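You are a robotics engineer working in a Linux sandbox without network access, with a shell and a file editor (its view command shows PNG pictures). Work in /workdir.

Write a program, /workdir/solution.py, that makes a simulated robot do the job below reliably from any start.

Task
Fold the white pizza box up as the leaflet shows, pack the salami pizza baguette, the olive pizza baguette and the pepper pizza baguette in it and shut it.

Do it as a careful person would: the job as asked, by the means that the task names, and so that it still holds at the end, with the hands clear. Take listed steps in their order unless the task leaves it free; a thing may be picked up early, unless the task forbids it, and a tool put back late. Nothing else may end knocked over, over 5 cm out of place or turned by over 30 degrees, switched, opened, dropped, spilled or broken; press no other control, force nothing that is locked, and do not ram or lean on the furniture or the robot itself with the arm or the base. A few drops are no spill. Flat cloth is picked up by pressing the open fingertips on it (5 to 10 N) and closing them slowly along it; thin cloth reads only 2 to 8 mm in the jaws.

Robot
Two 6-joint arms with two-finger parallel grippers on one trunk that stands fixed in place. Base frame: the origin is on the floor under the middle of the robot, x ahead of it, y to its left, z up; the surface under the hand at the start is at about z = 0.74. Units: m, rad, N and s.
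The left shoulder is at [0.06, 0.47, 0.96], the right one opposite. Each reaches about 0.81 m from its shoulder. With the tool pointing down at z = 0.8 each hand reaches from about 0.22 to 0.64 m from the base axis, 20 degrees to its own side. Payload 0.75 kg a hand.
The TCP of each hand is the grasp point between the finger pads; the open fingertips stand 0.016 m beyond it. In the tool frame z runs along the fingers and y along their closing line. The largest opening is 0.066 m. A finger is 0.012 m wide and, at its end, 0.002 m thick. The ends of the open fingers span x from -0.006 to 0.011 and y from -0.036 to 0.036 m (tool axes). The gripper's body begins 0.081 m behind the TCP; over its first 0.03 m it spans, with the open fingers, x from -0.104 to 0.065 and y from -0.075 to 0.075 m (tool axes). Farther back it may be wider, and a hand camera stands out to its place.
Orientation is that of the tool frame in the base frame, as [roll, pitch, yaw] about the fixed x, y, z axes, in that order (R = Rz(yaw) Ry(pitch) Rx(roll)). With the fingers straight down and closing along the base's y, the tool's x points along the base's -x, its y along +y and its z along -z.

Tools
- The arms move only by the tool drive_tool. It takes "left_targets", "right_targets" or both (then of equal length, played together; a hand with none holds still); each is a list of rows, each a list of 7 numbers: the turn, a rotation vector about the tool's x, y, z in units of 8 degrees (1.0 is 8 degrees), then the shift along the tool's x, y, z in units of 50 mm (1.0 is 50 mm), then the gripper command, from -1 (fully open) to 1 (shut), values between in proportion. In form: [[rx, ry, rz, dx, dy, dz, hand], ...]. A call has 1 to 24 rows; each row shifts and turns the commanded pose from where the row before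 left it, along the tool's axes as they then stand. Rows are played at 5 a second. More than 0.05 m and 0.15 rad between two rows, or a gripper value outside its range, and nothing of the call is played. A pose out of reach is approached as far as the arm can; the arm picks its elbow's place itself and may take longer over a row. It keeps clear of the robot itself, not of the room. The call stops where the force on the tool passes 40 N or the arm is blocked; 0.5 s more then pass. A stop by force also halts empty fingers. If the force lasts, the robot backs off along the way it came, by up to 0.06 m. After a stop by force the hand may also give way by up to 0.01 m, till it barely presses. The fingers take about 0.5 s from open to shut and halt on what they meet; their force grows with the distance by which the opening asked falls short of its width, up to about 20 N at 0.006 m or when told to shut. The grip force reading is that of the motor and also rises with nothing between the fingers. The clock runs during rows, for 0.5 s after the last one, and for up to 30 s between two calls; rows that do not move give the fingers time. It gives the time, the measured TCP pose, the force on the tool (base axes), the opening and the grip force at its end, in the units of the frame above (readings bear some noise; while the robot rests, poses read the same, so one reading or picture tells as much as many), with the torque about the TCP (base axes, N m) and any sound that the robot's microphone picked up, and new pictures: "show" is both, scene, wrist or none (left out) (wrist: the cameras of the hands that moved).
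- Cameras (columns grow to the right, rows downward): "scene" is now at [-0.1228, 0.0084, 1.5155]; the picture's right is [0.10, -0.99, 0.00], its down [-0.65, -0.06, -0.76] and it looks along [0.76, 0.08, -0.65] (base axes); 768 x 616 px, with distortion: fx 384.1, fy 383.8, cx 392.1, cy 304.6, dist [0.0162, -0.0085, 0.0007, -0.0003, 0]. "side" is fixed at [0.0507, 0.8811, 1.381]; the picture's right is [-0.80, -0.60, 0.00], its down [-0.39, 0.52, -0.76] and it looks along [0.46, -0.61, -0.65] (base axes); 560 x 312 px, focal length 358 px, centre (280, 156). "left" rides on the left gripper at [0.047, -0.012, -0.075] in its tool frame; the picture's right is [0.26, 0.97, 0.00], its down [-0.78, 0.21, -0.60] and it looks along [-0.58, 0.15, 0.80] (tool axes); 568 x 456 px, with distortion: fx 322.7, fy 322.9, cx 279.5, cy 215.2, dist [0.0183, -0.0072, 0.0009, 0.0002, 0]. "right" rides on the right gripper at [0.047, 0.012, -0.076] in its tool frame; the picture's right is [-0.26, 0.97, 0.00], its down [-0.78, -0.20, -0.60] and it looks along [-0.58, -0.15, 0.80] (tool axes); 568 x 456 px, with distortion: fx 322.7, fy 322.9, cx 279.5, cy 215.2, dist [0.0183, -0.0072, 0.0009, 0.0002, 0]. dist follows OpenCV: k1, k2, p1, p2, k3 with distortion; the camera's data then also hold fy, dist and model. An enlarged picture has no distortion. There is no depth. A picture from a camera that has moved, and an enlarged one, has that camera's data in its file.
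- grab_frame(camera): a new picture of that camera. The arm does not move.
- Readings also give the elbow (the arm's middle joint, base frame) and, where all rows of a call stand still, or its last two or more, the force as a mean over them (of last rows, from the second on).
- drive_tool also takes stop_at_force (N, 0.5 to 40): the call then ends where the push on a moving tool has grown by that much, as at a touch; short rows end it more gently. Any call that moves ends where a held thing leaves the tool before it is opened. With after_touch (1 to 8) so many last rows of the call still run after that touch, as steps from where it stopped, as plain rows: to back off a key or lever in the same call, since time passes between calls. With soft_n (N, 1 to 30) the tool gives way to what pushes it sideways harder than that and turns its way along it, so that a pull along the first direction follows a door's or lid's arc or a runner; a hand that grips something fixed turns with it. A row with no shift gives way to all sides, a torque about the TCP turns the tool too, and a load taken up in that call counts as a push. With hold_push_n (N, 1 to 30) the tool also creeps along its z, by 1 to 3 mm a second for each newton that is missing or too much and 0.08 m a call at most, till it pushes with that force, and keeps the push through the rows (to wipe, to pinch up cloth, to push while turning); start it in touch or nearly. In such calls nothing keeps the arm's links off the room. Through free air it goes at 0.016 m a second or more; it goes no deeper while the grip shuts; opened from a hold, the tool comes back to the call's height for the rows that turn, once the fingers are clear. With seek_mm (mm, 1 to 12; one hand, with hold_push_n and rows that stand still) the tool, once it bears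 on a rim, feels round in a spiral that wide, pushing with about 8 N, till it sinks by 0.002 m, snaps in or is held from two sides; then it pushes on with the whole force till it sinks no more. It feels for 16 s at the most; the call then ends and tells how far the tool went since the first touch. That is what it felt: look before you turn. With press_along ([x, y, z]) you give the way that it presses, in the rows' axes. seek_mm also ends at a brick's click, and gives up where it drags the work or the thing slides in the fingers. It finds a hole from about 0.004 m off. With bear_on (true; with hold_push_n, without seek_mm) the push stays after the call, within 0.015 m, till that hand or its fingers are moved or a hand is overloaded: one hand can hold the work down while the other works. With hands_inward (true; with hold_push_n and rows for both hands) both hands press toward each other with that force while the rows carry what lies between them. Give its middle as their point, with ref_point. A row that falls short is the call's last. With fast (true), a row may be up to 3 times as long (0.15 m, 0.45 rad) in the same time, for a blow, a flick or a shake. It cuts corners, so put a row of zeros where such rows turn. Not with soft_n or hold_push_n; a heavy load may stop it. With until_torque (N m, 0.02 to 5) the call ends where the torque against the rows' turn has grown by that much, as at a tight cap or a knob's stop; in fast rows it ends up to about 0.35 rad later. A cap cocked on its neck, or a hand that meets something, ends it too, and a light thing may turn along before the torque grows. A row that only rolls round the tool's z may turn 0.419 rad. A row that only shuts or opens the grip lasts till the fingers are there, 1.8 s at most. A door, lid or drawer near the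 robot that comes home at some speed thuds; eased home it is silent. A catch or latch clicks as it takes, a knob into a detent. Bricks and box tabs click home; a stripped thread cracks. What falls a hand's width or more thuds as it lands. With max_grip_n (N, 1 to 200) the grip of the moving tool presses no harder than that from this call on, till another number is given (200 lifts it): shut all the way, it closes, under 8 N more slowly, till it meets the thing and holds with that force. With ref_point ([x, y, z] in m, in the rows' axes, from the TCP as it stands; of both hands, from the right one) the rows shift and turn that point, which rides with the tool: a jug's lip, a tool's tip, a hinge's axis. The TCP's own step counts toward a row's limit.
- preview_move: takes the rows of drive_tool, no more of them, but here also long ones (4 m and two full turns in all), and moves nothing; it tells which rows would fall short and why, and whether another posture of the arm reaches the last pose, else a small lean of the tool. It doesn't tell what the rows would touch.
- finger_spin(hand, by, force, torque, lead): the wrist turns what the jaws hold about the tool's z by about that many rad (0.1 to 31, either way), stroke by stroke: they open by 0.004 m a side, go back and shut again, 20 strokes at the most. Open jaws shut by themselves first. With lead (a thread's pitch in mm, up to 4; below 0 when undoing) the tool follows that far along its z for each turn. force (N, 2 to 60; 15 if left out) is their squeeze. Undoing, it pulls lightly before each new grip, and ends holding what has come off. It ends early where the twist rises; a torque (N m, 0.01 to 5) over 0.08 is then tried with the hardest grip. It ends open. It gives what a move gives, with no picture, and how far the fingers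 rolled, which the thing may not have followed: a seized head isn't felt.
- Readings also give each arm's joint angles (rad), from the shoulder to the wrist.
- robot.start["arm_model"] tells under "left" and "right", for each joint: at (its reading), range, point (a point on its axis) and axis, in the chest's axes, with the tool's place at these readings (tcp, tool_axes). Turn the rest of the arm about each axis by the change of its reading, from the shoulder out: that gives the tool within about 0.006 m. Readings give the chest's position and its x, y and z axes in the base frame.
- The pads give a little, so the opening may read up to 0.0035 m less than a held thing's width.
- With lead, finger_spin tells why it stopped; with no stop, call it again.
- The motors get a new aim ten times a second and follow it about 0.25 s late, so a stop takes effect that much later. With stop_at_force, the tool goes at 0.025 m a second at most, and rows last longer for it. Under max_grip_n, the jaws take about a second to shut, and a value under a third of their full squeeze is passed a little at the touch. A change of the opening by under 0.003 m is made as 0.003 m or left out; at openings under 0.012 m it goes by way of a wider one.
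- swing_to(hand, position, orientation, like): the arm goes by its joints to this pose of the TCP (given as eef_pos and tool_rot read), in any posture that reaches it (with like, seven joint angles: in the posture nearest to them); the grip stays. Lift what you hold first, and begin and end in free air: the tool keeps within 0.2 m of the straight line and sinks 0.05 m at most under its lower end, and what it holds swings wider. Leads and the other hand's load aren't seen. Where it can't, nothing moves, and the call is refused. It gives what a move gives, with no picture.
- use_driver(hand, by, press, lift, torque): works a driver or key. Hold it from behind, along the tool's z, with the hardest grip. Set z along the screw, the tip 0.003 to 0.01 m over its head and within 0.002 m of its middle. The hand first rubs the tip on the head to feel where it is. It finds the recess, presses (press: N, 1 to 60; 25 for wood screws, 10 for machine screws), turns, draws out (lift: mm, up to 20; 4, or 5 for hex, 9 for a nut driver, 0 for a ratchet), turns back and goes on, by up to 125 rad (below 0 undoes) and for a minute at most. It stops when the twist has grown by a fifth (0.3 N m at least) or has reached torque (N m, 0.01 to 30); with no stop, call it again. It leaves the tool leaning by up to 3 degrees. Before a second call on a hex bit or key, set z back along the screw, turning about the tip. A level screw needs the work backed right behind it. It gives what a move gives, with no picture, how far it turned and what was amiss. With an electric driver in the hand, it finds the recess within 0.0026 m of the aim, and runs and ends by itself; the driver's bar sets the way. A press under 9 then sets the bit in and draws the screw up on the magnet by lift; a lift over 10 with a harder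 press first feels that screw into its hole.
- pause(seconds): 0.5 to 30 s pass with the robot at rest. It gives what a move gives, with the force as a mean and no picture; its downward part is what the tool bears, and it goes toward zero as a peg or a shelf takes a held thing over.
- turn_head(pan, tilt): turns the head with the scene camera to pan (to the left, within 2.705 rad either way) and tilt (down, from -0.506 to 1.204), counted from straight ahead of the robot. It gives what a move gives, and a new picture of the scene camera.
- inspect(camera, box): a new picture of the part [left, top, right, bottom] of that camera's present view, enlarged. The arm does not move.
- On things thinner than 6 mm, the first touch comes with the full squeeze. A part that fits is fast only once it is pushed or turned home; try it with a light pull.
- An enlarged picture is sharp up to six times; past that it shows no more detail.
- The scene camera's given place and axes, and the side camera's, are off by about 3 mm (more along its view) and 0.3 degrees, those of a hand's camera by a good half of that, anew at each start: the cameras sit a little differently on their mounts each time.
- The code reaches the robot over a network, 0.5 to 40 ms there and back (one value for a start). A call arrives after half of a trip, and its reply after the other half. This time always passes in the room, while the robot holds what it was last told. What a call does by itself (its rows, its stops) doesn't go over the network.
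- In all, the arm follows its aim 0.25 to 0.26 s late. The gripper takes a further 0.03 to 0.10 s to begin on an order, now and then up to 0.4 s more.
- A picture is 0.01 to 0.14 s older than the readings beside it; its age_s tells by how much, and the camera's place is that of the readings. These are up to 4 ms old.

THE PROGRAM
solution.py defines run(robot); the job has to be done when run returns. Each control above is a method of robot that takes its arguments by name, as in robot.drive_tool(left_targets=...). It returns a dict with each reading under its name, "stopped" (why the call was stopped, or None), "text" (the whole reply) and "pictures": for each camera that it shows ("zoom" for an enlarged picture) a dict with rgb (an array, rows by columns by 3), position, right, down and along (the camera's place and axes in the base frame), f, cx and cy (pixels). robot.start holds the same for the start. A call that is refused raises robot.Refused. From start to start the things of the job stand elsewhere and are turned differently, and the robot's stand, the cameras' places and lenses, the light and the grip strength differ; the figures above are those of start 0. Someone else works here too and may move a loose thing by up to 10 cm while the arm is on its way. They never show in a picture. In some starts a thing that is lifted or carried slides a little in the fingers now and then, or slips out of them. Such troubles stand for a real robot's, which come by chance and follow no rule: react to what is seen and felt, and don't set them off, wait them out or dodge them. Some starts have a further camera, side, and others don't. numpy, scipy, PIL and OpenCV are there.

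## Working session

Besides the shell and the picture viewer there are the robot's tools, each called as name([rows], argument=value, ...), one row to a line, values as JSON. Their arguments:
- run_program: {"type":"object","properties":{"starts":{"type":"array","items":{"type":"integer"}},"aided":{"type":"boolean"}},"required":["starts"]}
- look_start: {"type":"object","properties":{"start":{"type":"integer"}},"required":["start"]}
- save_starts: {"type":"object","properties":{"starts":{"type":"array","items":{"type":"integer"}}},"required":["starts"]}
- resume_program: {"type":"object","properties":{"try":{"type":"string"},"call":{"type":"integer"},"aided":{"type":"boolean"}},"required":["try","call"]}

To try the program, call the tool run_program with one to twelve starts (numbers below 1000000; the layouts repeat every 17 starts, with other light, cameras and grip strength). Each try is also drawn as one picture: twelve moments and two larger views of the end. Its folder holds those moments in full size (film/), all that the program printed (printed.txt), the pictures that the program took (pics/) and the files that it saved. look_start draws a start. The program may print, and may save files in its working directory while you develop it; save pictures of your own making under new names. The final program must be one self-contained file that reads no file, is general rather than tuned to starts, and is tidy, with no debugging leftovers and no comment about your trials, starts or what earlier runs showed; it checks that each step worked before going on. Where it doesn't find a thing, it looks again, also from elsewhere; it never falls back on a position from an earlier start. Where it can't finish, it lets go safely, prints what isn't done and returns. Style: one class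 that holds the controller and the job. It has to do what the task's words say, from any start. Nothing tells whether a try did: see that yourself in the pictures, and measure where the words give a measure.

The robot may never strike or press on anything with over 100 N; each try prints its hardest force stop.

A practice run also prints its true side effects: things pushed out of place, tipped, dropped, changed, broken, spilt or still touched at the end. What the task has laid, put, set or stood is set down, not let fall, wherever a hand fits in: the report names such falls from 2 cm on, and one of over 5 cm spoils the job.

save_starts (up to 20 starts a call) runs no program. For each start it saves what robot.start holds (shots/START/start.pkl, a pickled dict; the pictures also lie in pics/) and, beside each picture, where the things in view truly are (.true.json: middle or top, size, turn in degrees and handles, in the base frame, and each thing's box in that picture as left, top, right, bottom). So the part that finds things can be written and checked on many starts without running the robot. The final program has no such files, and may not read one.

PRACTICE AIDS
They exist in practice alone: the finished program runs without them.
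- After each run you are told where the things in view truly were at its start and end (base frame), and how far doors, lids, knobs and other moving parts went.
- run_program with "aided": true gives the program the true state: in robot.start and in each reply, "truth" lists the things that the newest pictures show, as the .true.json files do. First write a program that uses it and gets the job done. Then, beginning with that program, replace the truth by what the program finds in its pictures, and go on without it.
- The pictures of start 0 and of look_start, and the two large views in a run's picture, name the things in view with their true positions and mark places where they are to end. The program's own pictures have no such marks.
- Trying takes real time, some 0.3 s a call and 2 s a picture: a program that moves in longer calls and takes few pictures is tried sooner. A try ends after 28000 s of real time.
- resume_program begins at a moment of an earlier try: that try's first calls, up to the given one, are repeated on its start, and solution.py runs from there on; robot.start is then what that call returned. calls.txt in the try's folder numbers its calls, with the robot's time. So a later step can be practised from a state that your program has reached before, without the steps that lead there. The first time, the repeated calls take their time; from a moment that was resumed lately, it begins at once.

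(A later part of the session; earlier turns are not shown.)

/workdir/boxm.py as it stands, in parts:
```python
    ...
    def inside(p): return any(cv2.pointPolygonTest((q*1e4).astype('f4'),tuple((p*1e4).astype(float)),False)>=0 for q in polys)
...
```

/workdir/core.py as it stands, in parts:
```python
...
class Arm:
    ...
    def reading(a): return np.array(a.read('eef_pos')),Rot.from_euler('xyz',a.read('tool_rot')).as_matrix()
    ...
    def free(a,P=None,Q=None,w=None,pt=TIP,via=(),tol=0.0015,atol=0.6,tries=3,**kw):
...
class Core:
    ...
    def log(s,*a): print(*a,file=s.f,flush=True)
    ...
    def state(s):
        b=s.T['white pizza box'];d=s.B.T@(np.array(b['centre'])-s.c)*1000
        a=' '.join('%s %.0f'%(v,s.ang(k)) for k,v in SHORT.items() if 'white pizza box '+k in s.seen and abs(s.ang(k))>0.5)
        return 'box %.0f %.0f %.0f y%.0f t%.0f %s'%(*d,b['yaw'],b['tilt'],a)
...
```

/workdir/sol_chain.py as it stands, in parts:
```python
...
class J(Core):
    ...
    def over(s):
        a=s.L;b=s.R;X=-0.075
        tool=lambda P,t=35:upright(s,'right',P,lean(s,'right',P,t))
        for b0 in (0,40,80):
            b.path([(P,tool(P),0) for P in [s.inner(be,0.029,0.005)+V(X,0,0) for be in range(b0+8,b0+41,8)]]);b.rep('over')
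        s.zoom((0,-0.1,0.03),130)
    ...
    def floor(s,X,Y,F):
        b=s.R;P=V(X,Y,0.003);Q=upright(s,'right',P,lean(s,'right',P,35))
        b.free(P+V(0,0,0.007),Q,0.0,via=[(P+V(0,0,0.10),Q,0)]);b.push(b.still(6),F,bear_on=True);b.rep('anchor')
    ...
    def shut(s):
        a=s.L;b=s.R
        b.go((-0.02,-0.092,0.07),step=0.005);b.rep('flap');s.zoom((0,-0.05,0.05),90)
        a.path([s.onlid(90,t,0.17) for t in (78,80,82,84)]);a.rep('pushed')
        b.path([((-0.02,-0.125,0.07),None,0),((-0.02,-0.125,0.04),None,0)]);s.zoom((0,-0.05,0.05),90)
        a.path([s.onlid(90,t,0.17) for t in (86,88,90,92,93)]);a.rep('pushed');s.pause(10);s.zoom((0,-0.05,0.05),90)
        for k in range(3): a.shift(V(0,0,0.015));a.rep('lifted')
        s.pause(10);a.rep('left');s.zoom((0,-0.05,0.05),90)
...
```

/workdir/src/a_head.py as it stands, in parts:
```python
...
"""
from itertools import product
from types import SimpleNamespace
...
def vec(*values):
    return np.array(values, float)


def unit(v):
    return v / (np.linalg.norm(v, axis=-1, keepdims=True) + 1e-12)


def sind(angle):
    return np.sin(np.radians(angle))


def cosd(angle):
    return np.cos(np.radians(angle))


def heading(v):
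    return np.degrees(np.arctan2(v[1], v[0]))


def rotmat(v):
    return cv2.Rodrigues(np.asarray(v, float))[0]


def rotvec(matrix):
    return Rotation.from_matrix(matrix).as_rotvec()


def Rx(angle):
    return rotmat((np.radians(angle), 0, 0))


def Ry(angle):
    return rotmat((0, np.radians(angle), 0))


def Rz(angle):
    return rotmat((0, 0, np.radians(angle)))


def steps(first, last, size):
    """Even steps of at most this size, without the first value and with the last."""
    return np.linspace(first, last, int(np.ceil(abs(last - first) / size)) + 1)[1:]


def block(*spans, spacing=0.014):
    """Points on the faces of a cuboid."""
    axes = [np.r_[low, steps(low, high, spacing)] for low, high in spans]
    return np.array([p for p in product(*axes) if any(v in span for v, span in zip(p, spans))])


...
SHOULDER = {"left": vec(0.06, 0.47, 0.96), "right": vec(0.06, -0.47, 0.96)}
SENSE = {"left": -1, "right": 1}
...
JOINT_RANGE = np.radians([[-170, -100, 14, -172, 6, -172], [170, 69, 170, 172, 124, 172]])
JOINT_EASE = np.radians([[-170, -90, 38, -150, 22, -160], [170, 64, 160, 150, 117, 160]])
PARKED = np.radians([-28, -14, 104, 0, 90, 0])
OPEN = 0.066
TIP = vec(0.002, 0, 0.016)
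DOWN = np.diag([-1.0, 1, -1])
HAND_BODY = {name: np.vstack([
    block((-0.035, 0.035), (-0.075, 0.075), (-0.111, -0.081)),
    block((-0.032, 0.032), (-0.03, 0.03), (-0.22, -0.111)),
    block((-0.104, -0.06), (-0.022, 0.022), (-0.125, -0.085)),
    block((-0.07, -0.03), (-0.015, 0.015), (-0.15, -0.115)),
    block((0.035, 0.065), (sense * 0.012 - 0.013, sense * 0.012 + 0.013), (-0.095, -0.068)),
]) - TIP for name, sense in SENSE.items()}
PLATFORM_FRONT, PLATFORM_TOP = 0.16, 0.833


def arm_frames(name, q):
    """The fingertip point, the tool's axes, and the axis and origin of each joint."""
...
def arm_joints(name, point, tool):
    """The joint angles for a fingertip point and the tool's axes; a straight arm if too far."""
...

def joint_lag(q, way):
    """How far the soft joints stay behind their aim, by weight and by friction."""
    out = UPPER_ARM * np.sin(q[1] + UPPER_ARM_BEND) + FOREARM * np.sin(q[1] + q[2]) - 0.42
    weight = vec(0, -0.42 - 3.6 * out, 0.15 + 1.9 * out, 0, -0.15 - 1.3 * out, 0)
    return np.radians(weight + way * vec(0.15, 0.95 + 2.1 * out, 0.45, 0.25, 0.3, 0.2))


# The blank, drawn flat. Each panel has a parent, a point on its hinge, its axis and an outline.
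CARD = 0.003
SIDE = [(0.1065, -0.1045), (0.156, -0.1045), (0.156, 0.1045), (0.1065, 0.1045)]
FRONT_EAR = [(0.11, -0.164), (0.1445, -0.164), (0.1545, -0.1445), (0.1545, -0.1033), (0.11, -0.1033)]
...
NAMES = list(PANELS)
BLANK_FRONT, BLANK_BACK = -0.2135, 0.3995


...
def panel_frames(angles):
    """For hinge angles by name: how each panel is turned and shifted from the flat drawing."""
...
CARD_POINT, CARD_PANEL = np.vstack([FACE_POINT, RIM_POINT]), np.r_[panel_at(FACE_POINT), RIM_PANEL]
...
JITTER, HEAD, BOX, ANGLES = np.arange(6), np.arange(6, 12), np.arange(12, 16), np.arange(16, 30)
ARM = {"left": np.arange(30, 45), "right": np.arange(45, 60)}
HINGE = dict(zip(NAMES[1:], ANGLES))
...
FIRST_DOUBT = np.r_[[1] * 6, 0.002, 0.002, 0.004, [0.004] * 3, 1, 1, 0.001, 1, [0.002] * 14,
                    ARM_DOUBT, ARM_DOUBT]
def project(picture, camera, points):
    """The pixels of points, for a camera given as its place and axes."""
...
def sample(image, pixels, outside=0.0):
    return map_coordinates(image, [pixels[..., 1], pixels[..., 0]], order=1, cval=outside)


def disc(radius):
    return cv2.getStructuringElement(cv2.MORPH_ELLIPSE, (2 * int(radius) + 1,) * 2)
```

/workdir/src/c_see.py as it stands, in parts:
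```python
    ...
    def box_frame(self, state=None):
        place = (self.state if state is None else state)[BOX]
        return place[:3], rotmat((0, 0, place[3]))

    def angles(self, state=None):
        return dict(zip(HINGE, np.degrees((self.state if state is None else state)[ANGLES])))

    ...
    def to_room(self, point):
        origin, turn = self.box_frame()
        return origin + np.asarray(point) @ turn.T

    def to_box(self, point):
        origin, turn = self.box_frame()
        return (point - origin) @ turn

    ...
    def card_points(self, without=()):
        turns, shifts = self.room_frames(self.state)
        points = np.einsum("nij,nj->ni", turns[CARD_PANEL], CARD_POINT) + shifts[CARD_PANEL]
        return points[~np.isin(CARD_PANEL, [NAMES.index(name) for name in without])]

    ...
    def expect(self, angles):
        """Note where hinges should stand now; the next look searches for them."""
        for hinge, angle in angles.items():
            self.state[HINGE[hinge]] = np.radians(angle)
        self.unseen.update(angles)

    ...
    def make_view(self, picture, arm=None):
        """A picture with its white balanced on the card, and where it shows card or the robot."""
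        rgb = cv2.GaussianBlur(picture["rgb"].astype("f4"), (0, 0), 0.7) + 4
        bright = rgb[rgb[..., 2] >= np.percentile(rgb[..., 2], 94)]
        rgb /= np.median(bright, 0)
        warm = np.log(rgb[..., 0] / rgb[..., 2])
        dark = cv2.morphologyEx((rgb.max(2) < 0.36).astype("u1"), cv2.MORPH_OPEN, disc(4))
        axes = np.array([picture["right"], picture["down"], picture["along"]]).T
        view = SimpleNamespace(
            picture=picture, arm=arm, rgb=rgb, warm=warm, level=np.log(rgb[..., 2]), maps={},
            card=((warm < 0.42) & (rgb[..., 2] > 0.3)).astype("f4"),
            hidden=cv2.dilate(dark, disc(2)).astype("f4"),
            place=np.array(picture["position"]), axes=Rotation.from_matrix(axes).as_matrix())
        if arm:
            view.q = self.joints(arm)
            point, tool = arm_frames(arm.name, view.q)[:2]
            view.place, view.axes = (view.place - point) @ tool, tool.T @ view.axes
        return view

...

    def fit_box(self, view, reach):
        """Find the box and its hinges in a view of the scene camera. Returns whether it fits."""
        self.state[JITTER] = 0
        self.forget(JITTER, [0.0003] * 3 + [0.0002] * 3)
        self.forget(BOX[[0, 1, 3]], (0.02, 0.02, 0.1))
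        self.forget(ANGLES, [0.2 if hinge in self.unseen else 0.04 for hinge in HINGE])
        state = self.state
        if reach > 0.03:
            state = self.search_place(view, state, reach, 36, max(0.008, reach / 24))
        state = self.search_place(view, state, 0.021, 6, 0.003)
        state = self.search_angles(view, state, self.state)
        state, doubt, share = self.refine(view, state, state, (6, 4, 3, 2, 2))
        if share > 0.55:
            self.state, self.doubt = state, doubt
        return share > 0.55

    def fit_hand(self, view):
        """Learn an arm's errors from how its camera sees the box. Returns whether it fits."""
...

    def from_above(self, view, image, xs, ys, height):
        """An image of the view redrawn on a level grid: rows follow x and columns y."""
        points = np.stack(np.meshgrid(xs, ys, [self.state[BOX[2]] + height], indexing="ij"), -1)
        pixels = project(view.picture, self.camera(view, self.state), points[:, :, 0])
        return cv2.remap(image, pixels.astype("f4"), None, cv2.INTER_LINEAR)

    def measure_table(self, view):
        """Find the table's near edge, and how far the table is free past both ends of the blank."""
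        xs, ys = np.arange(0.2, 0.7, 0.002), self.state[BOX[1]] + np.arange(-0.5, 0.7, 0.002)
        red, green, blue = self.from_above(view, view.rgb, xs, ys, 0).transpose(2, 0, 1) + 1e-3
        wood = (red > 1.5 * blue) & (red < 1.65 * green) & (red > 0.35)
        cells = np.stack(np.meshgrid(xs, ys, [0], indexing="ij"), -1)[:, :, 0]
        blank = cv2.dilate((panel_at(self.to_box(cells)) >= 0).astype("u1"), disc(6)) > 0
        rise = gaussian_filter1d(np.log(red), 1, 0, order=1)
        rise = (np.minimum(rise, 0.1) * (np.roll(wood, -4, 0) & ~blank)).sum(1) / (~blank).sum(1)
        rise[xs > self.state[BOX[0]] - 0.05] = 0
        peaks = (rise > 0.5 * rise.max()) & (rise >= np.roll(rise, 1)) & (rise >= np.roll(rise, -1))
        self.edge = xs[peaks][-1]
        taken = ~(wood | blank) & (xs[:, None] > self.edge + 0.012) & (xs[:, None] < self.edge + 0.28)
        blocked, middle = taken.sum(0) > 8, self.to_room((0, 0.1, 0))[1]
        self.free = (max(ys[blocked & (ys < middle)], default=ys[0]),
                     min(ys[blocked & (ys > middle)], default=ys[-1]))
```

```bash
cd /workdir; python3 - <<'E'
s=open('src/a_head.py').read()
s=s.replace('''DOWN = np.diag([-1.0, 1, -1])
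''','''DOWN = np.diag([-1.0, 1, -1])
JAWS_X, JAWS_X_FLIPPED = Rz(-90) @ DOWN, Rz(90) @ DOWN
LEVEL = Ry(-90) @ JAWS_X
FINGER = block((-0.008, 0.008), (0, 0.02), (-0.09, -0.04))
FINGER = np.vstack([FINGER, block((-0.006, 0.006), (0, 0.004), (-0.028, 0))])
''')
s=s.replace('''def joint_lag(q, way):''','''def within(q, limits):
    return bool(((q >= limits[0]) & (q <= limits[1])).all())


def by_finger(side, point, tool, opening, back=0.0):
    """The pose that puts one finger's inner face at a point, this far back from its end."""
    return point - tool @ vec(0, side * opening / 2, -back), tool, opening


def moved(pose, offset):
    return (pose[0] + offset, *pose[1:])


def drawn_back(pose, distance):
    return moved(pose, -distance * pose[1][:, 2])


def joint_lag(q, way):''')
open('src/a_head.py','w').write(s)
E
cat > src/b_move.py <<'E'

class BoxPacker:
    """The controller and the job. A step that misses raises RuntimeError and is tried anew."""

    def __init__(self, robot):
        self.robot, self.reading, self.heard = robot, robot.start, ""
        self.state = np.zeros(len(FIRST_DOUBT))
        self.state[BOX] = WORKSPACE
        self.doubt = np.diag(FIRST_DOUBT**2)
        self.unseen = set()
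        self.random = np.random.default_rng(0)
        self.edge, self.free = 0.25, (1.0, -1.0)
        self.tray = None
        self.tray_moved = vec(0, 0, 0)
        self.packed = []
        self.left, self.right = self.arms = [SimpleNamespace(name=name) for name in SHOULDER]
        for arm in self.arms:
            self.take_over(arm)
            arm.opening, arm.adrift = OPEN, True

    # ---- Driving the arms ----

    def call(self, control, **arguments):
        try:
            reply = getattr(self.robot, control)(**arguments)
        except self.robot.Refused as refusal:
            for arm in self.arms:
                arm.adrift = True
            raise RuntimeError(f"{control} was refused: {refusal}") from refusal
        if "left_eef_pos" in reply:
            self.reading = reply
        self.heard += "".join(line for line in reply["text"].split("\n") if "heard" in line)
        return reply

    def wait(self, seconds):
        for _ in range(seconds // 10):
            self.call("pause", seconds=10)

    def read(self, arm, name):
        return self.reading[f"{arm.name}_{name}"]

    def width(self, arm):
        return self.read(arm, "grip_width")

    def joints(self, arm):
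        tool = Rotation.from_euler("xyz", self.read(arm, "tool_rot")).as_matrix()
        return arm_joints(arm.name, self.read(arm, "eef_pos") + tool @ TIP, tool)

    def take_over(self, arm):
        """Go on from the measured pose, which is the commanded one after a stop or a swing."""
        arm.aim = arm.sent = arm.farthest = self.joints(arm)
        arm.way, arm.trim, arm.lead = np.zeros((3, 6))
        arm.adrift = False

    def regain(self, arm):
        """Make the commanded pose known again after the arm has given way by itself."""
        if arm.adrift:
            self.call("swing_to", hand=arm.name, position=list(self.read(arm, "eef_pos")),
                      orientation=list(self.read(arm, "tool_rot")),
                      like=list(self.read(arm, "joint angles")))
            self.take_over(arm)

    def hand(self, arm, q=None):
        """The pose at which the arm is aimed, or the one that it has at these joint readings."""
        errors = self.state[ARM[arm.name]]
        point, tool = arm_frames(arm.name, (arm.aim if q is None else q) + errors[:6])[:2]
        return self.to_box(point + errors[6:9]), self.box_frame()[1].T @ tool, arm.opening

    def solve(self, arm, point, tool):
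        errors = self.state[ARM[arm.name]]
        point, tool = self.to_room(point) - errors[6:9], self.box_frame()[1] @ tool
        return arm_joints(arm.name, point, tool) - errors[:6]

    def reaches(self, arm, point, tool):
        return within(self.solve(arm, point, tool)[1:3], JOINT_EASE[:, 1:3])

    def leaning(self, arm, point, tool, least=0):
        """The tool's axes, leaned toward the shoulder by the least angle or as the reach asks."""
        away = point - self.to_box(SHOULDER[arm.name])
        tools = [rotmat(unit(vec(away[1], -away[0], 0)) * np.radians(angle)) @ tool
                 for angle in range(least, 55)]
        return next((tool for tool in tools if self.reaches(arm, point, tool)), tools[-1])

    def facing(self, arm, point, lean):
        """The axes of a tool that points away from its shoulder, with both fingertips level."""
        tool = Rz(heading(point - self.to_box(SHOULDER[arm.name]))) @ DOWN
        return self.leaning(arm, point, tool, lean)

    def rows_to(self, arm, q, opening, leading):
        """The rows that bring the arm to these joint angles, led by what the joints will lag."""
        change = q - arm.farthest
        if leading:
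            turned = (change * arm.way <= 0) & (np.abs(change) > 0.001)
            arm.way = np.where(turned, np.sign(change), arm.way)
            arm.lead = joint_lag(q, arm.way) + arm.trim
        arm.farthest = np.where((change * arm.way > 0) | (not leading), q, arm.farthest)
        (start, first), (end, last) = (arm_frames(arm.name, x)[:2] for x in (arm.sent, q + arm.lead))
        shift, turn = end - start - (last - first) @ TIP, rotvec(first.T @ last)
        count = int(max(np.linalg.norm(shift) / 0.049, np.linalg.norm(turn) / 0.148)) + 1
        arm.aim, arm.sent, arm.opening = q, q + arm.lead, opening
        return [np.r_[turn / count / np.radians(8), shift @ first @ rotmat(turn * k / count) / count / 0.05,
                      np.clip(1 - 2 * opening / OPEN, -1, 1)].tolist() for k in range(count)]

    def play(self, arms, courses, may_stop=False, **options):
        """Drive each arm through its (joints, opening) targets. Returns whether all were played."""
        for arm, course in zip(arms, courses):
            if not all(within(q, JOINT_RANGE) for q, _ in course):
                raise RuntimeError(f"the {arm.name} arm doesn't reach")
        pressing = "hold_push_n" in options
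        if pressing:
            options["press_along"] = (-arm_frames(arms[0].name, arms[0].sent)[1][2]).tolist()
            arms[0].adrift = True
        rows = []
        for targets in zip(*courses):
            new = [self.rows_to(arm, *target, not pressing) for arm, target in zip(arms, targets)]
            count = max(map(len, new))
            rows += zip(*(part + [[0.0] * 6 + part[-1][6:]] * (count - len(part)) for part in new))
        for first in range(0, len(rows), 24):
            parts = zip(arms, zip(*rows[first:first + 24]))
            targets = {f"{arm.name}_targets": list(part) for arm, part in parts}
            reply = self.call("drive_tool", **targets, **options)
            if reply["stopped"] or "out of reach" in reply["text"]:
                for arm in arms:
                    self.take_over(arm)
                    arm.adrift = not may_stop
                if may_stop:
                    return False
                raise RuntimeError(f"the arm was stopped: {reply['stopped'] or 'out of reach'}")
        return True

    def follow(self, arm, poses, stride=0.025, **options):
        """Move the hand through these poses on straight ways."""
        course = []
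        for start, end in zip([self.hand(arm)] + poses, poses):
            shift, turn = end[0] - start[0], rotvec(start[1].T @ end[1])
            count = max(1, np.linalg.norm(shift) / stride, np.linalg.norm(turn) / 0.096)
            course += [(self.solve(arm, start[0] + share * shift, start[1] @ rotmat(share * turn)),
                        start[2] + share * (end[2] - start[2])) for share in steps(0, 1, 1 / count)]
        return self.play([arm], [course], **options)

    def shift(self, arm, offset, **options):
        return self.follow(arm, [moved(self.hand(arm), offset)], **options)

    def set_jaws(self, arm, openings, **options):
        return self.play([arm], [[(arm.aim, opening) for opening in openings]], **options)

    def arrive(self, arm, pose):
        """Glide to a pose through free air, and trim the joints until the readings agree."""
        start = self.hand(arm)[0]
        self.follow(arm, [moved(pose, share * 0.015 * unit(start - pose[0])) for share in (1, 0.4, 0.12, 0)
                          if share * 0.015 <= np.linalg.norm(start - pose[0])])
        for _ in range(3):
            point, tool, _ = self.hand(arm, self.joints(arm))
            if np.linalg.norm(point - pose[0]) < 0.0015 and np.linalg.norm(rotvec(tool.T @ pose[1])) < 0.01:
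                break
            miss = arm.aim - self.joints(arm)
            miss[np.abs(miss) < 0.0012] = 0
            friction = joint_lag(arm.aim, 1) - joint_lag(arm.aim, 0)
            change = np.where(miss * arm.way < 0, -0.3 * np.sign(miss) * friction, 0.9 * miss)
            arm.trim = np.clip(arm.trim + change, -0.025, 0.025)
            arm.way, arm.farthest = np.where(miss != 0, np.sign(miss), arm.way), arm.aim
            self.set_jaws(arm, [arm.opening])

    def press_down(self, arm, force, **options):
        self.set_jaws(arm, [arm.opening] * 6, hold_push_n=force, **options)

    def carry(self, place, arms, poses, shares=None, **options):
        """Slide the box to a place (x, y). Each hand has one pose, or one for each share of the way."""
        start = self.state[BOX].copy()
        change = vec(*place, start[2], 0) - start
        if shares is None:
            shares = steps(0, 1, 0.008 / max(0.016, np.hypot(*change[:2]), 0.23 * abs(change[3])))
        courses = [[] for _ in arms]
        for number, share in enumerate(shares):
            self.state[BOX] = start + share * change
            for arm, course, pose in zip(arms, courses, poses):
                point, tool, opening = pose[number] if isinstance(pose, list) else pose
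                course.append((self.solve(arm, point, tool), opening))
        self.state[BOX] = start
        self.play(arms, courses, **options)
        self.state[BOX] = start + change

    def body(self, arm, q, opening):
        """Points on the fingers, the hand and the forearm."""
        errors = self.state[ARM[arm.name]]
        point, tool, _, origins = arm_frames(arm.name, q + errors[:6])
        finger = FINGER + (0, opening / 2, 0)
        hand = point + np.vstack([finger, finger * (1, -1, 1), HAND_BODY[arm.name]]) @ tool.T
        forearm = np.linspace(origins[2], origins[3], 16)[:, None] + 0.032 * np.vstack([np.eye(3), -np.eye(3)])
        return np.vstack([hand, forearm.reshape(-1, 3)]) + errors[6:9]

    def room_gap(self, points):
        """How far points stay from the platform, the table, the tray and the things beside them."""
        x, y, z = (points - (0, 0, self.state[BOX[2]])).T
        (right, left), front = self.free, self.edge - x
        solids = [(x - PLATFORM_FRONT, z - PLATFORM_HEIGHT), (front, z), (front, z - 0.025, y - right),
                  (front, z - CLUTTER_HEIGHT, np.minimum(y - right + 0.23, left - 0.01 - y))]
        return min(np.max(gaps, 0).min() for gaps in solids)

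    def gaps(self, arm, targets):
        """How far the arm stays from everything else at each of these (joints, opening) targets."""
        other = self.left if arm is self.right else self.right
        near = cKDTree(np.vstack([self.card_points(), self.body(other, other.aim, other.opening)]))
        bodies = (self.body(arm, *target) for target in targets)
        return np.array([min(near.query(body, distance_upper_bound=0.05)[0].min(), self.room_gap(body))
                         for body in bodies])

    def travel(self, arm, goal, opening):
        """Take the arm to these joint angles by the clearest of several routes."""
        self.regain(arm)
        arm.trim, routes = np.zeros(6), [[goal]]
        for lift in np.radians([6, 14, 26, 40]):
            up = vec(0, -lift, 0, 0, 0, 0)
            routes += [[arm.aim + up, goal + up, goal], [arm.aim + up, PARKED, goal + up, goal]]
        best = np.inf
        for route in routes:
            joints = [a + share * (b - a) for a, b in zip([arm.aim] + route, route)
                      for share in steps(0, 1, 1 / max(1, np.linalg.norm((b - a) / JOINT_STRIDE)))]
            if 0.1 * len(joints) < best and all(within(q, JOINT_RANGE) for q in joints):
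                course = list(zip(joints, np.linspace(arm.opening, opening, len(joints) + 1)[1:]))
                gaps = self.gaps(arm, course)
                cost = 0.1 * len(course) + (np.maximum(0.045 - gaps, 0)**2).sum() / 0.012**2
                if cost < best and gaps[2:-2].min(initial=1) > 0.008:
                    best, chosen = cost, course
        if best == np.inf:
            raise RuntimeError(f"the {arm.name} arm finds no free way")
        self.play([arm], [chosen])

    def park(self, arm):
        if np.abs(arm.aim - PARKED).max() > 0.1:
            self.travel(arm, PARKED, arm.opening)

    def approach(self, arm, pose, hover=None):
        """Travel to a pose near the card, look from there, and glide in if the box still stands."""
        hover = hover or drawn_back(pose, 0.055)
        self.travel(arm, self.solve(arm, *hover[:2]), hover[2])
        before = self.to_room(pose[0])
        self.look(arm)
        if np.linalg.norm(self.to_room(pose[0]) - before) > 0.02:
            raise RuntimeError("the box has moved")
        self.follow(arm, [hover])
        self.arrive(arm, pose)

    def pinch(self, arm):
        self.set_jaws(arm, [0.022, 0.013, 0, 0, 0])
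        self.check_pinch(arm)

    def check_pinch(self, arm):
        if not 0.0009 < self.width(arm) < 0.007:
            raise RuntimeError(f"the {arm.name} hand doesn't hold the card")

    def let_go(self, arm, opening=0.026, back=0.06):
        self.set_jaws(arm, [opening] * 3, max_grip_n=200)
        self.follow(arm, [drawn_back(self.hand(arm), back)])

    def clear_view(self, arm, angles):
        """Park an arm and see where the hinges stand that it has moved."""
        self.expect(angles)
        self.park(arm)
        self.look()

E
python3 - <<'E'
exec(open('/workdir/src/a_head.py').read())
print(arm_frames('left',PARKED)[:2],len(FINGER),len(HAND_BODY['left']),len(CARD_POINT))
import time;t=time.time()
for i in range(1000): arm_joints('left',vec(.4,.2,.75),DOWN)
print(time.time()-t)
for r in (0.57,0.58,0.585,0.59,0.595): print(r,np.degrees(arm_joints('left',vec(.06+r,.47,.745),DOWN)).round(),np.degrees(arm_joints('left',vec(.06+r+0.216*sind(40)-.01,.47,.745),Ry(-40)@DOWN)).round(),np.degrees(arm_joints('left',vec(.06+r,.47,.83),DOWN)).round())
E
```

```text
(array([0.31001368, 0.60293463, 1.04978967]), array([[-8.82947593e-01, -4.69471563e-01,  5.40649472e-17],
       [-4.69471563e-01,  8.82947593e-01,  2.87468423e-17],
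       [-6.12323400e-17,  0.00000000e+00, -1.00000000e+00]])) 54 592 2299
0.0413053035736084
0.57 [-0. 60. 50. -0. 71. -0.] [-0. 62. 54. -0. 23. -0.] [-0. 53. 46. -0. 81. -0.]
0.58 [-0. 63. 43. -0. 74. -0.] [-0. 65. 49. -0. 26. -0.] [-0. 57. 39. -0. 84. -0.]
0.585 [-0. 65. 40. -0. 76. -0.] [-0. 67. 46. -0. 28. -0.] [-0. 59. 35. -0. 86. -0.]
0.59 [-0. 67. 36. -0. 78. -0.] [-0. 68. 42. -0. 30. -0.] [-0. 62. 29. -0. 89. -0.]
0.595 [-0. 69. 31. -0. 80. -0.] [-0. 70. 39. -0. 31. -0.] [-0. 65. 22. -0. 93. -0.]
```

```bash
cd /workdir; python3 - <<'E'
s=open('src/a_head.py').read()
s=s.replace('''PLATFORM_FRONT, PLATFORM_TOP = 0.16, 0.833
''','''JOINT_STRIDE = np.radians([4, 4, 6, 8, 7, 8])

# The room: the middle of the arms' workspace, and heights over the table.
WORKSPACE = vec(0.48, 0.2, 0.74, 0)
PLATFORM_FRONT, PLATFORM_HEIGHT, CLUTTER_HEIGHT = 0.16, 0.093, 0.12

# The food. A shape is half its length, half its width and its corners' radius.
SAUCE, SAUCE_HEIGHT, TRAY, TRAY_FLOOR = (0.069, 0.021, 0.018), 0.02, (0.125, 0.1, 0.01), 0.004
SLOTS = {"salami": 0.055, "olive": -0.018, "pepper": -0.056}
''')
s=s.replace('CARD = 0.003\n','CARD, WALL = 0.003, 0.0495\n')
s=s.replace('BLANK_FRONT, BLANK_BACK = -0.2135, 0.3995\n','SIDES = {"far": 1, "near": -1}\n')
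s+='''
def outside(points, shape):
    """How far points lie outside a rounded rectangle; below 0 inside."""
    past = np.abs(points) - shape[:2] + shape[2]
    return np.linalg.norm(np.maximum(past, 0), axis=-1) + np.minimum(past.max(-1), 0) - shape[2]

'''
open('src/a_head.py','w').write(s)
s=open('src/c_see.py').read()
s=s.replace('''    def fit_box(self, view, reach):
        """Find the box and its hinges in a view of the scene camera. Returns whether it fits."""''','''    def fit_box(self, view, reach, least):
        """Find the box and its hinges in a view of the scene camera. Returns whether it fits."""''')
s=s.replace('''        if share > 0.55:
            self.state, self.doubt = state, doubt
        return share > 0.55
''','''        if share > least:
            self.state, self.doubt = state, doubt
            self.unseen = {hinge for hinge in self.unseen if doubt[HINGE[hinge], HINGE[hinge]] > 0.05**2}
        return share > least
''')
s=s.replace('''    def from_above(self''','''    def zoom_on(self, points, margin):
        """An enlarged view from the scene camera that holds these points of the room."""
        scene = self.scene
        camera = np.array(scene["position"]), np.array([scene["right"], scene["down"], scene["along"]]).T
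        corners = margin * np.array(list(product((-1, 1), (-1, 1), [0])))
        pixels = project(scene, camera, (points[:, None] + corners).reshape(-1, 3))
        box = np.clip([pixels.min(0), pixels.max(0)], 0, scene["rgb"].shape[1::-1]).astype(int)
        reply = self.call("inspect", camera="scene", box=box.ravel().tolist())
        return self.make_view(reply["pictures"]["zoom"])

    def hand_view(self, arm):
        return self.make_view(self.call("grab_frame", camera=arm.name)["pictures"][arm.name], arm)

    def look(self, arm=None):
        """See where the box is, near its last place or farther off, and check an arm against it."""
        if not any(self.fit_box(self.zoom_on(self.card_points(), reach + 0.03), reach, least)
                   for reach, least in ((0.02, 0.75), (0.13, 0.55))):
            raise RuntimeError("the box can't be made out")
        if arm:
            self.fit_hand(self.hand_view(arm))

    def find_box(self):
        """Search the whole table for the box, with the head turned other ways if need be."""
        for pan, tilt in ((0.2, 0.9), (0.55, 0.9), (-0.15, 0.9), (0.2, 0.7)):
            self.scene = self.call("turn_head", pan=pan, tilt=tilt)["pictures"]["scene"]
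            if self.fit_box(self.zoom_on(self.card_points(), 0.25), 0.25, 0.6):
                return self.look()
        raise RuntimeError("the box is not to be found")

    def from_above(self''')
s=s.replace('''        red, green, blue = self.from_above(view, view.rgb, xs, ys, 0).transpose(2, 0, 1) + 1e-3
        wood = (red > 1.5 * blue) & (red < 1.65 * green) & (red > 0.35)
''','''        red = self.from_above(view, view.rgb[..., 0].copy(), xs, ys, 0) + 1e-3
        wood = self.from_above(view, view.wood, xs, ys, 0) > 0.5
''')
s=s.replace('''        warm = np.log(rgb[..., 0] / rgb[..., 2])
''','''        red, green, blue = rgb.transpose(2, 0, 1)
''')
s=s.replace('''            picture=picture, arm=arm, rgb=rgb, warm=warm, level=np.log(rgb[..., 2]), maps={},
            card=((warm < 0.42) & (rgb[..., 2] > 0.3)).astype("f4"),
''','''            picture=picture, arm=arm, rgb=rgb, level=np.log(blue), maps={},
            card=((red < 1.52 * blue) & (blue > 0.3)).astype("f4"),
            wood=((red > 1.5 * blue) & (red < 1.65 * green) & (red > 0.35)).astype("f4"),
            sauce=np.clip(np.log(red / green) / 0.6 - 0.6, 0, 1),
''').replace('and where it shows card or the robot."""','and what stuff it shows where."""')
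s+='''
    def outlines(self, view, image, shape, middle, reach, yaws, height, cell=0.002):
        """Where the image is bright just inside a shape and dark outside: (score, point, yaw), best first."""
        grid = np.arange(-reach - shape[0], reach + shape[0], cell)
        top = self.from_above(view, image, middle[0] + grid, middle[1] + grid, height)
        span = np.arange(-round(1.3 * shape[0] / cell), round(1.3 * shape[0] / cell) + 1) * cell
        local, scores = np.stack(np.meshgrid(span, span, indexing="ij"), -1), []
        for yaw in yaws:
            distance = outside(local @ Rz(yaw)[:2, :2], shape)
            inner, outer = (np.exp(-((distance - at) / 0.003)**2) for at in (-0.003, 0.005))
            scores.append(cv2.filter2D(top, -1, (inner / inner.sum() - outer / outer.sum()).astype("f4")))
        best, near = np.max(scores, 0), np.abs(grid) <= reach
        peaks = np.argwhere((best >= cv2.dilate(best, disc(0.03 / cell))) & near & near[:, None])
        found = [(best[i, j], vec(middle[0] + grid[i], middle[1] + grid[j], self.state[BOX[2]]),
                  yaws[np.argmax([score[i, j] for score in scores])]) for i, j in peaks]
        return sorted(found, key=lambda match: -match[0])

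    def find_food(self):
        """The baguettes by kind as (point, yaw), and the tray under or beside them."""
        middle = vec(0.5, (self.free[0] + self.state[BOX[1]]) / 2 - 0.04, self.state[BOX[2]])
        view, food = self.zoom_on(middle + np.outer((-1, 1), (0, 0.12, 0)), 0.24), {}
        matches = self.outlines(view, view.sauce, SAUCE, middle, 0.32, np.arange(0, 180, 4), SAUCE_HEIGHT)
        for score, point, yaw in matches:
            spots = np.array(list(product(np.arange(-0.055, 0.055, 0.001), np.arange(-0.012, 0.012, 0.001),
                                          [SAUCE_HEIGHT])))
            pixels = project(view.picture, self.camera(view, self.state), point + spots @ Rz(yaw).T)
            red, green, blue = (sample(view.rgb[..., k], pixels) for k in range(3))
            cheese = np.mean((green > 1.3 * blue) & (red < 1.4 * green))
            toppings = {"salami": np.mean(red > 2 * green) / 0.4,
                        "olive": np.mean(red < 0.35 * np.percentile(red, 80)) / 0.08,
                        "pepper": np.mean((green > red) & (green > 1.3 * blue)) / 0.06}
            if score > 0.2 and cheese > 0.1:
                food.setdefault(max(toppings, key=toppings.get), (point, yaw))
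        around = self.tray[0] if self.tray else vec(0.5, self.free[0] - 0.1)
        score, *tray = self.outlines(view, 1 - view.wood, TRAY, around, 0.14, np.arange(-40, 41, 2), 0.01)[0]
        self.tray = tray if score > 0.3 else None
        if self.tray:
            self.free = tray[0][1] + np.abs(Rz(tray[1])[1, :2]) @ TRAY[:2], self.free[1]
        return food

'''
open('src/c_see.py','w').write(s)
E
cat > src/d_fold.py <<'E'
    # ---- Holding and bending card ----

    def on_panel(self, panel, spot, angles=None):
        """Where a spot (x, y, z) of the flat drawing is at these hinge angles, and the panel's turn."""
        turn, shift = panel_frames({**self.angles(), **(angles or {})})[panel]
        return shift + turn @ spot, turn

    def grip_on(self, panel, spot, way, angles=None, flipped=True):
        """The pose that pinches a panel. Spot and the fingers' heading are those of the flat drawing."""
        point, turn = self.on_panel(panel, vec(*spot, 0), angles)
        return point, turn @ Rz(way) @ LEVEL @ Rz(180 * flipped), 0.0

    def take(self, arm, pose, opening=0.034):
        self.approach(arm, (*pose[:2], opening))
        self.pinch(arm)

    def crease(self, arm, pose, start, peak, rest, seconds):
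        """Bend a pinched panel far past its place, let the crease set, and ease it back."""
        self.follow(arm, [pose(angle) for angle in steps(start, peak, 4)])
        self.wait(seconds)
        self.check_pinch(arm)
        self.follow(arm, [pose(angle) for angle in steps(peak, rest, 4)])

    def stands_at(self, place, slack):
        return np.hypot(*(self.state[BOX[:2]] - place)) < slack and abs(self.state[BOX[3]]) < 5 * slack

    def folding_place(self, least=0.395, inset=0.07):
        """A place at the table's edge that both arms reach, with room for the flat blank."""
        return max(least, self.edge + inset), np.clip(0.2, self.free[0] + 0.23, self.free[1] - 0.41)

    # ---- Leaflet, step 2: the side walls ----

    def drag_blank(self, place):
        arm, point = self.left, vec(-0.02, 0.085, 0.011)
        self.approach(arm, (point, self.facing(arm, point, 0), 0.06))
        self.press_down(arm, 8)
        self.carry(place, [arm], [self.hand(arm)], hold_push_n=8)
        self.shift(arm, (0, 0, 0.05))
        self.clear_view(arm, {})

    def start_near_side(self):
        """With one finger on the bottom, the other hooks the overhanging wall and rolls it up."""
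        arm, place = self.left, self.folding_place(0.418, 0.13)
        self.attempt("square the blank to the table's edge", lambda: self.stands_at(place, 0.01),
                     lambda: self.drag_blank(place))

        def pose(lean, width, opening, lift=0.0):
            return (*by_finger(1, vec(-0.101, 0.075, 0.008 + lift), Ry(lean) @ JAWS_X, width)[:2], opening)

        self.approach(arm, pose(-20, 0.06, 0.06), pose(-20, 0.06, 0.06, 0.065))
        self.press_down(arm, 6)
        squeeze = [pose(-20, max(opening, 0.052), opening) for opening in (0.056, 0.052, 0.048, 0.044)]
        self.follow(arm, squeeze + squeeze[-1:] * 2, hold_push_n=6, max_grip_n=8)
        width = self.width(arm)
        self.follow(arm, [pose(lean, width, 0.044) for lean in steps(-20, 42, 4)], hold_push_n=6)
        self.follow(arm, [pose(27, width, OPEN, 0.01), pose(0, width, OPEN, 0.06)], max_grip_n=200)
        self.clear_view(arm, {"near side": 30})

    def start_far_side(self):
        """The left hand pins the far wall down while the right one tips the blank up about it."""
        wall, hinge = self.angle("near side"), vec(0.1065, 0, CARD / 2)

        def pose(rise):
            point, tool, _ = self.grip_on("near side", (-0.1245, -0.125), 52, {"near side": wall - 0.7 * rise})
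            return hinge + Ry(rise) @ (point - hinge), Ry(rise) @ tool, 0.0

        self.take(self.right, pose(0), 0.04)
        if self.angle("far side") < LEAST_TO_SCOOP:
            self.approach(self.left, (vec(0.118, 0.04, 0.011), DOWN, 0.0))
            self.press_down(self.left, 12, bear_on=True)
            self.follow(self.right, [pose(rise) for rise in np.r_[steps(0, 52, 2.5), steps(52, 27, 2.5)]])
            self.shift(self.left, (0.02, 0, 0.06))
            self.follow(self.right, [pose(rise) for rise in steps(27, 0, 2.5)])
            self.clear_view(self.left, {"far side": 17, "near side": wall})

    def crease_side(self, side):
        """Close the jaws round a wall so that it stands up between them, and crease it."""
        arm, wall, sense = self.left, f"{side} side", SIDES[side]
        start = self.angle(wall)
        if start < LEAST_TO_SCOOP:
            raise RuntimeError(f"the {wall} has stayed flat")
        depth = min(0.022, WALL * sind(start) - 0.002)

        def scooping(opening):
            angle = max(start, heading((max(opening - CARD, 0), depth)))
            edge = self.on_panel(wall, vec(sense * 0.156, 0.05, 0), {wall: angle})[0]
            edge[0] += sense * max(0, opening - 0.026) / 3
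            point = by_finger(sense, edge, JAWS_X, max(opening, CARD), depth)[0]
            return point, JAWS_X, opening * (opening > 0.012)

        def bent(angle):
            spot = sense * (0.156 - depth), 0.05
            return moved(self.grip_on(wall, spot, 90 + 90 * sense, {wall: angle}, sense > 0), (0, 0, 0.002))

        self.approach(arm, scooping(0.05))
        self.follow(arm, [scooping(w) for w in (*steps(0.05, 0.026, 0.006), *steps(0.026, 0.002, 0.003), 0, 0)])
        self.check_pinch(arm)
        self.crease(arm, bent, 90, 144, 86, 30)
        if side == "near" and not self.stands_at(self.folding_place(), 0.01):
            self.carry(self.folding_place(), [arm], [bent(86)])
        self.let_go(arm)
        if side == "far" and self.holds(self.right):
            self.let_go(self.right)
            self.park(self.right)
        self.clear_view(arm, {wall: 84})

    def raise_near_side(self):
        if self.angle("near side") < LEAST_TO_SCOOP:
            self.start_near_side()
        self.crease_side("near")

    def raise_far_side(self):
        if self.angle("near side") < 70 or not self.stands_at(self.folding_place(), 0.025):
            self.raise_near_side()
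        if self.angle("far side") < 55:
            self.start_far_side()
        self.crease_side("far")

    # ---- Step 3: the ears ----

    def near_wall_grip(self, angle):
        return self.grip_on("near side", (-0.132, 0.035), -20, {"near side": angle})

    def restore_blank(self):
        """Bring the half-folded blank back to where it is worked on, if it has strayed."""
        if not self.stands_at(self.folding_place(), 0.025):
            pose = self.near_wall_grip(self.angle("near side") + 1)
            self.take(self.left, pose)
            self.carry(self.folding_place(), [self.left], [pose])
            self.let_go(self.left)
            self.clear_view(self.left, {})

    def fold_back_ear(self, side):
        ear, wall, sense = f"{side} back ear", f"{side} side", SIDES[side]

        def pose(angle):
            return self.grip_on(ear, (sense * 0.1335, 0.149), 90 + 90 * sense, {ear: angle, wall: 85})

        self.take(self.left, pose(self.angle(ear)), 0.03)
        self.crease(self.left, pose, self.angle(ear), 150, 84, 20)
        self.let_go(self.left, 0.024)
        self.clear_view(self.left, {ear: 82, wall: 84})

    def fold_front_ear(self, side):
        """Sweep an ear in with the shut fingers, as the wrist can't turn that far here."""
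        arm, ear, sense = self.left, f"{side} front ear", SIDES[side]

        def pose(angle, lift=0.0, off=0.009):
            point = self.on_panel(ear, vec(sense * 0.156, -0.1433, -off), {ear: angle})[0]
            point[2] = 0.05 + lift
            tool = self.leaning(arm, point - (0, 0, 0.02), Rx(-27) @ JAWS_X_FLIPPED)
            return point + 0.02 * tool[:, 2], tool, 0.0

        start = self.angle(ear)
        self.approach(arm, pose(start, 0, 0.018), pose(start, 0.05, 0.018))
        self.follow(arm, [pose(angle) for angle in steps(start, 133, 9)])
        self.wait(20)
        self.follow(arm, [pose(angle) for angle in steps(133, 60, 10)] + [pose(60, 0.05)])
        self.clear_view(arm, {ear: 88, f"{side} side": 84})

    def open_ears(self):
        return [(side, end) for end in ("back", "front") for side in SIDES
                if self.angle(f"{side} {end} ear") < 72]

    def fold_ears(self):
        self.restore_blank()
        point = vec(0, -0.19, 0.011)
        pose = point, self.facing(self.right, point, 36), 0.04
        self.approach(self.right, pose, moved(pose, (0, 0, 0.06)))
        self.press_down(self.right, 8, bear_on=True)
        for side, end in self.open_ears():
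            (self.fold_back_ear if end == "back" else self.fold_front_ear)(side)
        self.shift(self.right, (0, 0, 0.06))
        self.clear_view(self.right, {})

    # ---- Steps 4 to 6: the front wall ----

    def front_angles(self, rise, fold):
        top = min(max(fold / 2, fold - 13), 90)
        return {"front wall": rise, "wall top": top, "inner wall": fold - top}

    def front_fold(self):
        return self.angle("wall top") + self.angle("inner wall")

    def raise_front(self):
        """The left hand holds the near wall while the right one's fingers roll the front up and over."""
        left, right = self.arms
        rise, fold = self.angle("front wall"), self.front_fold()
        out = 0.092 if fold < 35 else 0.04

        def pushing(rise, fold, out=out, off=0.005):
            panel = "inner wall" if out > 0.05 else "front wall"
            point = self.on_panel(panel, vec(-0.075, -0.1065 - out, -off), self.front_angles(rise, fold))[0]
            point[2] = max(point[2], 0.008)
            return point, self.facing(right, point, 38), 0.0

        held = self.near_wall_grip(self.angle("near side") + 1)
        self.take(left, held, 0.03)
        if rise < 20:
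            beside = moved(pushing(0, 0, 0.095), (0, -0.032, 0.008))
            self.approach(right, moved(beside, (0, 0, 0.018)), moved(beside, (0, 0, 0.06)))
            self.shift(left, (0.009, 0, 0.06), stride=0.01)
            self.follow(right, [beside, pushing(0, 0, 0.095)], stride=0.008)
        else:
            self.approach(right, pushing(rise, fold, off=0.018))
        held = moved(self.near_wall_grip(92), (0, 0, -0.002))
        self.follow(left, [held], stride=0.01)
        rises = steps(max(rise, 5), 90, 4)
        x, y = self.folding_place(0.37 + np.clip(self.state[BOX[1]] - 0.1, 0, 0.025))
        place = x, np.clip(0.19, y - 0.09, y)
        self.carry(place, self.arms, [held, [pushing(angle, fold) for angle in rises]], 1 - cosd(rises))
        self.follow(right, [pushing(90, angle, 0.085) for angle in (fold, *steps(fold, 120, 8))])
        self.let_go(left, 0.03, 0.07)
        self.clear_view(left, self.front_angles(90, 88))
        if self.angle("front wall") < 80 or self.front_fold() < 60:
            raise RuntimeError("the front wall hasn't rolled over")

    def lock_front(self):
        """Straddle the front, squeeze the inner wall down, and rock it till its tabs click."""
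        self.restore_blank()
        self.raise_front()
        arm, x, start = self.left, 0.045, self.front_fold()
        pitch = next((p for p in range(0, 24, 3) if self.reaches(arm, vec(x, -0.108, 0.01), Ry(-p) @ DOWN)), 24)

        def pose(fold, lift=0.0, gap=0.004):
            point = self.on_panel("inner wall", vec(x, -0.2036, -0.0025), self.front_angles(90, fold))[0]
            return by_finger(1, point + (0, 0, lift), Rx(-3) @ Ry(-pitch) @ DOWN, point[1] + 0.108 + gap)

        self.approach(arm, pose(start, 0.025, 0.011), pose(start, 0.06, 0.011))
        self.follow(arm, [pose(start, 0, 0.011)] + [pose(fold) for fold in steps(start, 112, 5)], stride=0.008)
        self.shift(self.right, (0, 0, 0.05))
        self.park(self.right)
        self.heard = ""
        for poses in ([pose(fold, -0.003) for fold in steps(112, 136, 5)],
                      [pose(fold, -0.004, 0.002) for fold in steps(136, 160, 5)],
                      [pose(160, -0.004, 0.002)] * 2,
                      [(*pose(fold, 0, 0)[:2], 0.0) for fold in (165, 170, 175, 180, 180, 180)],
                      [(*pose(180, lift, 0)[:2], 0.0) for lift in (0.002, 0.004, 0.006, 0.008, 0.008)]):
            self.follow(arm, poses, may_stop=True)
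        for number, roll in enumerate((-10, 3) * 6):
            tool = Rx(roll) @ Ry(-pitch) @ DOWN
            point = by_finger(-1, vec(x, -0.108, 0.013), tool, self.width(arm))[0]
            self.follow(arm, [(point, tool, 0.0)] * 3, stride=0.002, may_stop=True)
            if roll > 0 and number > 2 and self.heard.count("click") >= 2:
                break
        self.let_go(arm, 0.04, 0.07)
        self.clear_view(arm, self.front_angles(90, 180))

    # ---- Steps 7 and 8: the lid, its wings and its flap ----

    def box_grip(self, roll=0.0, lift=0.0):
        """The right hand's pinch on the near wall, with the box rolled about the blank's far edge."""
        point, tool, _ = self.grip_on("near side", (-0.133, -0.04), 47, {"near side": 90})
        pivot = vec(0.13, 0, 0)
        return pivot + Ry(roll) @ (point - pivot) + (0, 0, lift), Ry(roll) @ tool, 0.0

    def hold_box(self, place):
        """Pinch the near wall with the right hand, bring the box to a place and hold it down."""
        arm = self.right
        if not self.holds(arm):
            self.take(arm, self.box_grip(), 0.03)
        if not self.stands_at(place, 0.01):
            self.follow(arm, [self.box_grip()])
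            self.carry(place, [arm], [self.box_grip()])
        self.follow(arm, [self.box_grip(lift=-0.003)])
        self.look()

    def release_box(self):
        if self.holds(self.right):
            self.follow(self.right, [self.box_grip()])
            self.let_go(self.right, back=0.075)
            self.clear_view(self.right, {})

    def lid_place(self):
        return max(0.41, self.edge + 0.09), np.clip(0.15, self.free[0] + 0.125, self.free[1] - 0.33)

    def flap_grip(self, x, back, lid, flap):
        return self.grip_on("flap", (x, 0.3755), -68, {"back wall": back, "lid": lid, "flap": flap})

    def raise_lid(self):
        """Slip a finger under the flap while the blank is rolled, pinch it and draw the lid up."""
        left, right = self.arms
        x, start = -0.04, self.angle("back wall")

        def under(rise, opening=0.045):
            edge = self.on_panel("flap", vec(x, 0.3995, 0), {"back wall": 0.55 * rise, "lid": 0.45 * rise, "flap": 0})
            tool = Rx(-45 - rise / 3) @ Ry(-22) @ DOWN
            return (*by_finger(1, edge[0], tool, max(opening, CARD), 0.022)[:2], opening)

        if start + self.angle("lid") < 12:
            place = self.lid_place()
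            self.hold_box((place[0], np.clip(self.free[1] - 0.6, self.free[0] + 0.125, place[1])))
            beside, beneath = (by_finger(1, vec(x, *at), under(0)[1], 0.045) for at in ((0.41, 0.015), (0.381, 0.006)))
            self.approach(left, moved(beside, (0, 0.008, 0.025)), moved(beside, (0, -0.01, 0.08)))
            self.follow(right, [self.box_grip(roll) for roll in steps(0, 15, 3)])
            self.follow(left, [beside, beneath], stride=0.008)
            self.follow(right, [self.box_grip(roll) for roll in steps(15, 0, 3)] + [self.box_grip(lift=-0.003)])
            self.follow(left, [under(rise) for rise in steps(3, 30, 3)]
                        + [under(30, opening) for opening in (0.037, 0.029, 0.021, 0.013, 0, 0, 0)])
            self.check_pinch(left)
            start = 16.5
        else:
            self.hold_box(self.lid_place())
            self.take(left, self.flap_grip(x, start, self.angle("lid"), self.angle("flap")), 0.04)
        backs = steps(start, 90, 2.5)
        poses = [self.flap_grip(x, back, 13.5 + back / 8, 0) for back in backs]
        self.carry(self.lid_place(), self.arms, [poses, self.box_grip(lift=-0.003)], steps(0, 1, 1 / len(backs)))
        self.follow(left, [self.flap_grip(x, 90, lid, 0) for lid in (27, 30, 33)])
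        self.wait(20)
        self.check_pinch(left)
        self.follow(left, [self.flap_grip(x, back, 0.4 * back, 0) for back in steps(85, 50, 5)])
        self.let_go(left, 0.04, 0.05)
        self.clear_view(left, {"back wall": 42, "lid": 20, "flap": 0})

    def lid_is_up(self):
        return self.angle("back wall") + self.angle("lid") > 46

    def fold_wing(self, side):
        wing, sense = f"{side} wing", SIDES[side]
        self.attempt("raise the lid", self.lid_is_up, self.raise_lid)
        self.hold_box(self.lid_place())

        def pose(angle):
            slant = 28 if side == "near" else np.clip(12 + angle / 5, 12, 28)
            return self.grip_on(wing, (sense * 0.1255, 0.3215), -90 - sense * slant, {wing: angle})

        self.take(self.left, pose(self.angle(wing)), 0.04)
        self.crease(self.left, pose, self.angle(wing), 150, 95, 40)
        self.let_go(self.left, 0.024, 0.075)
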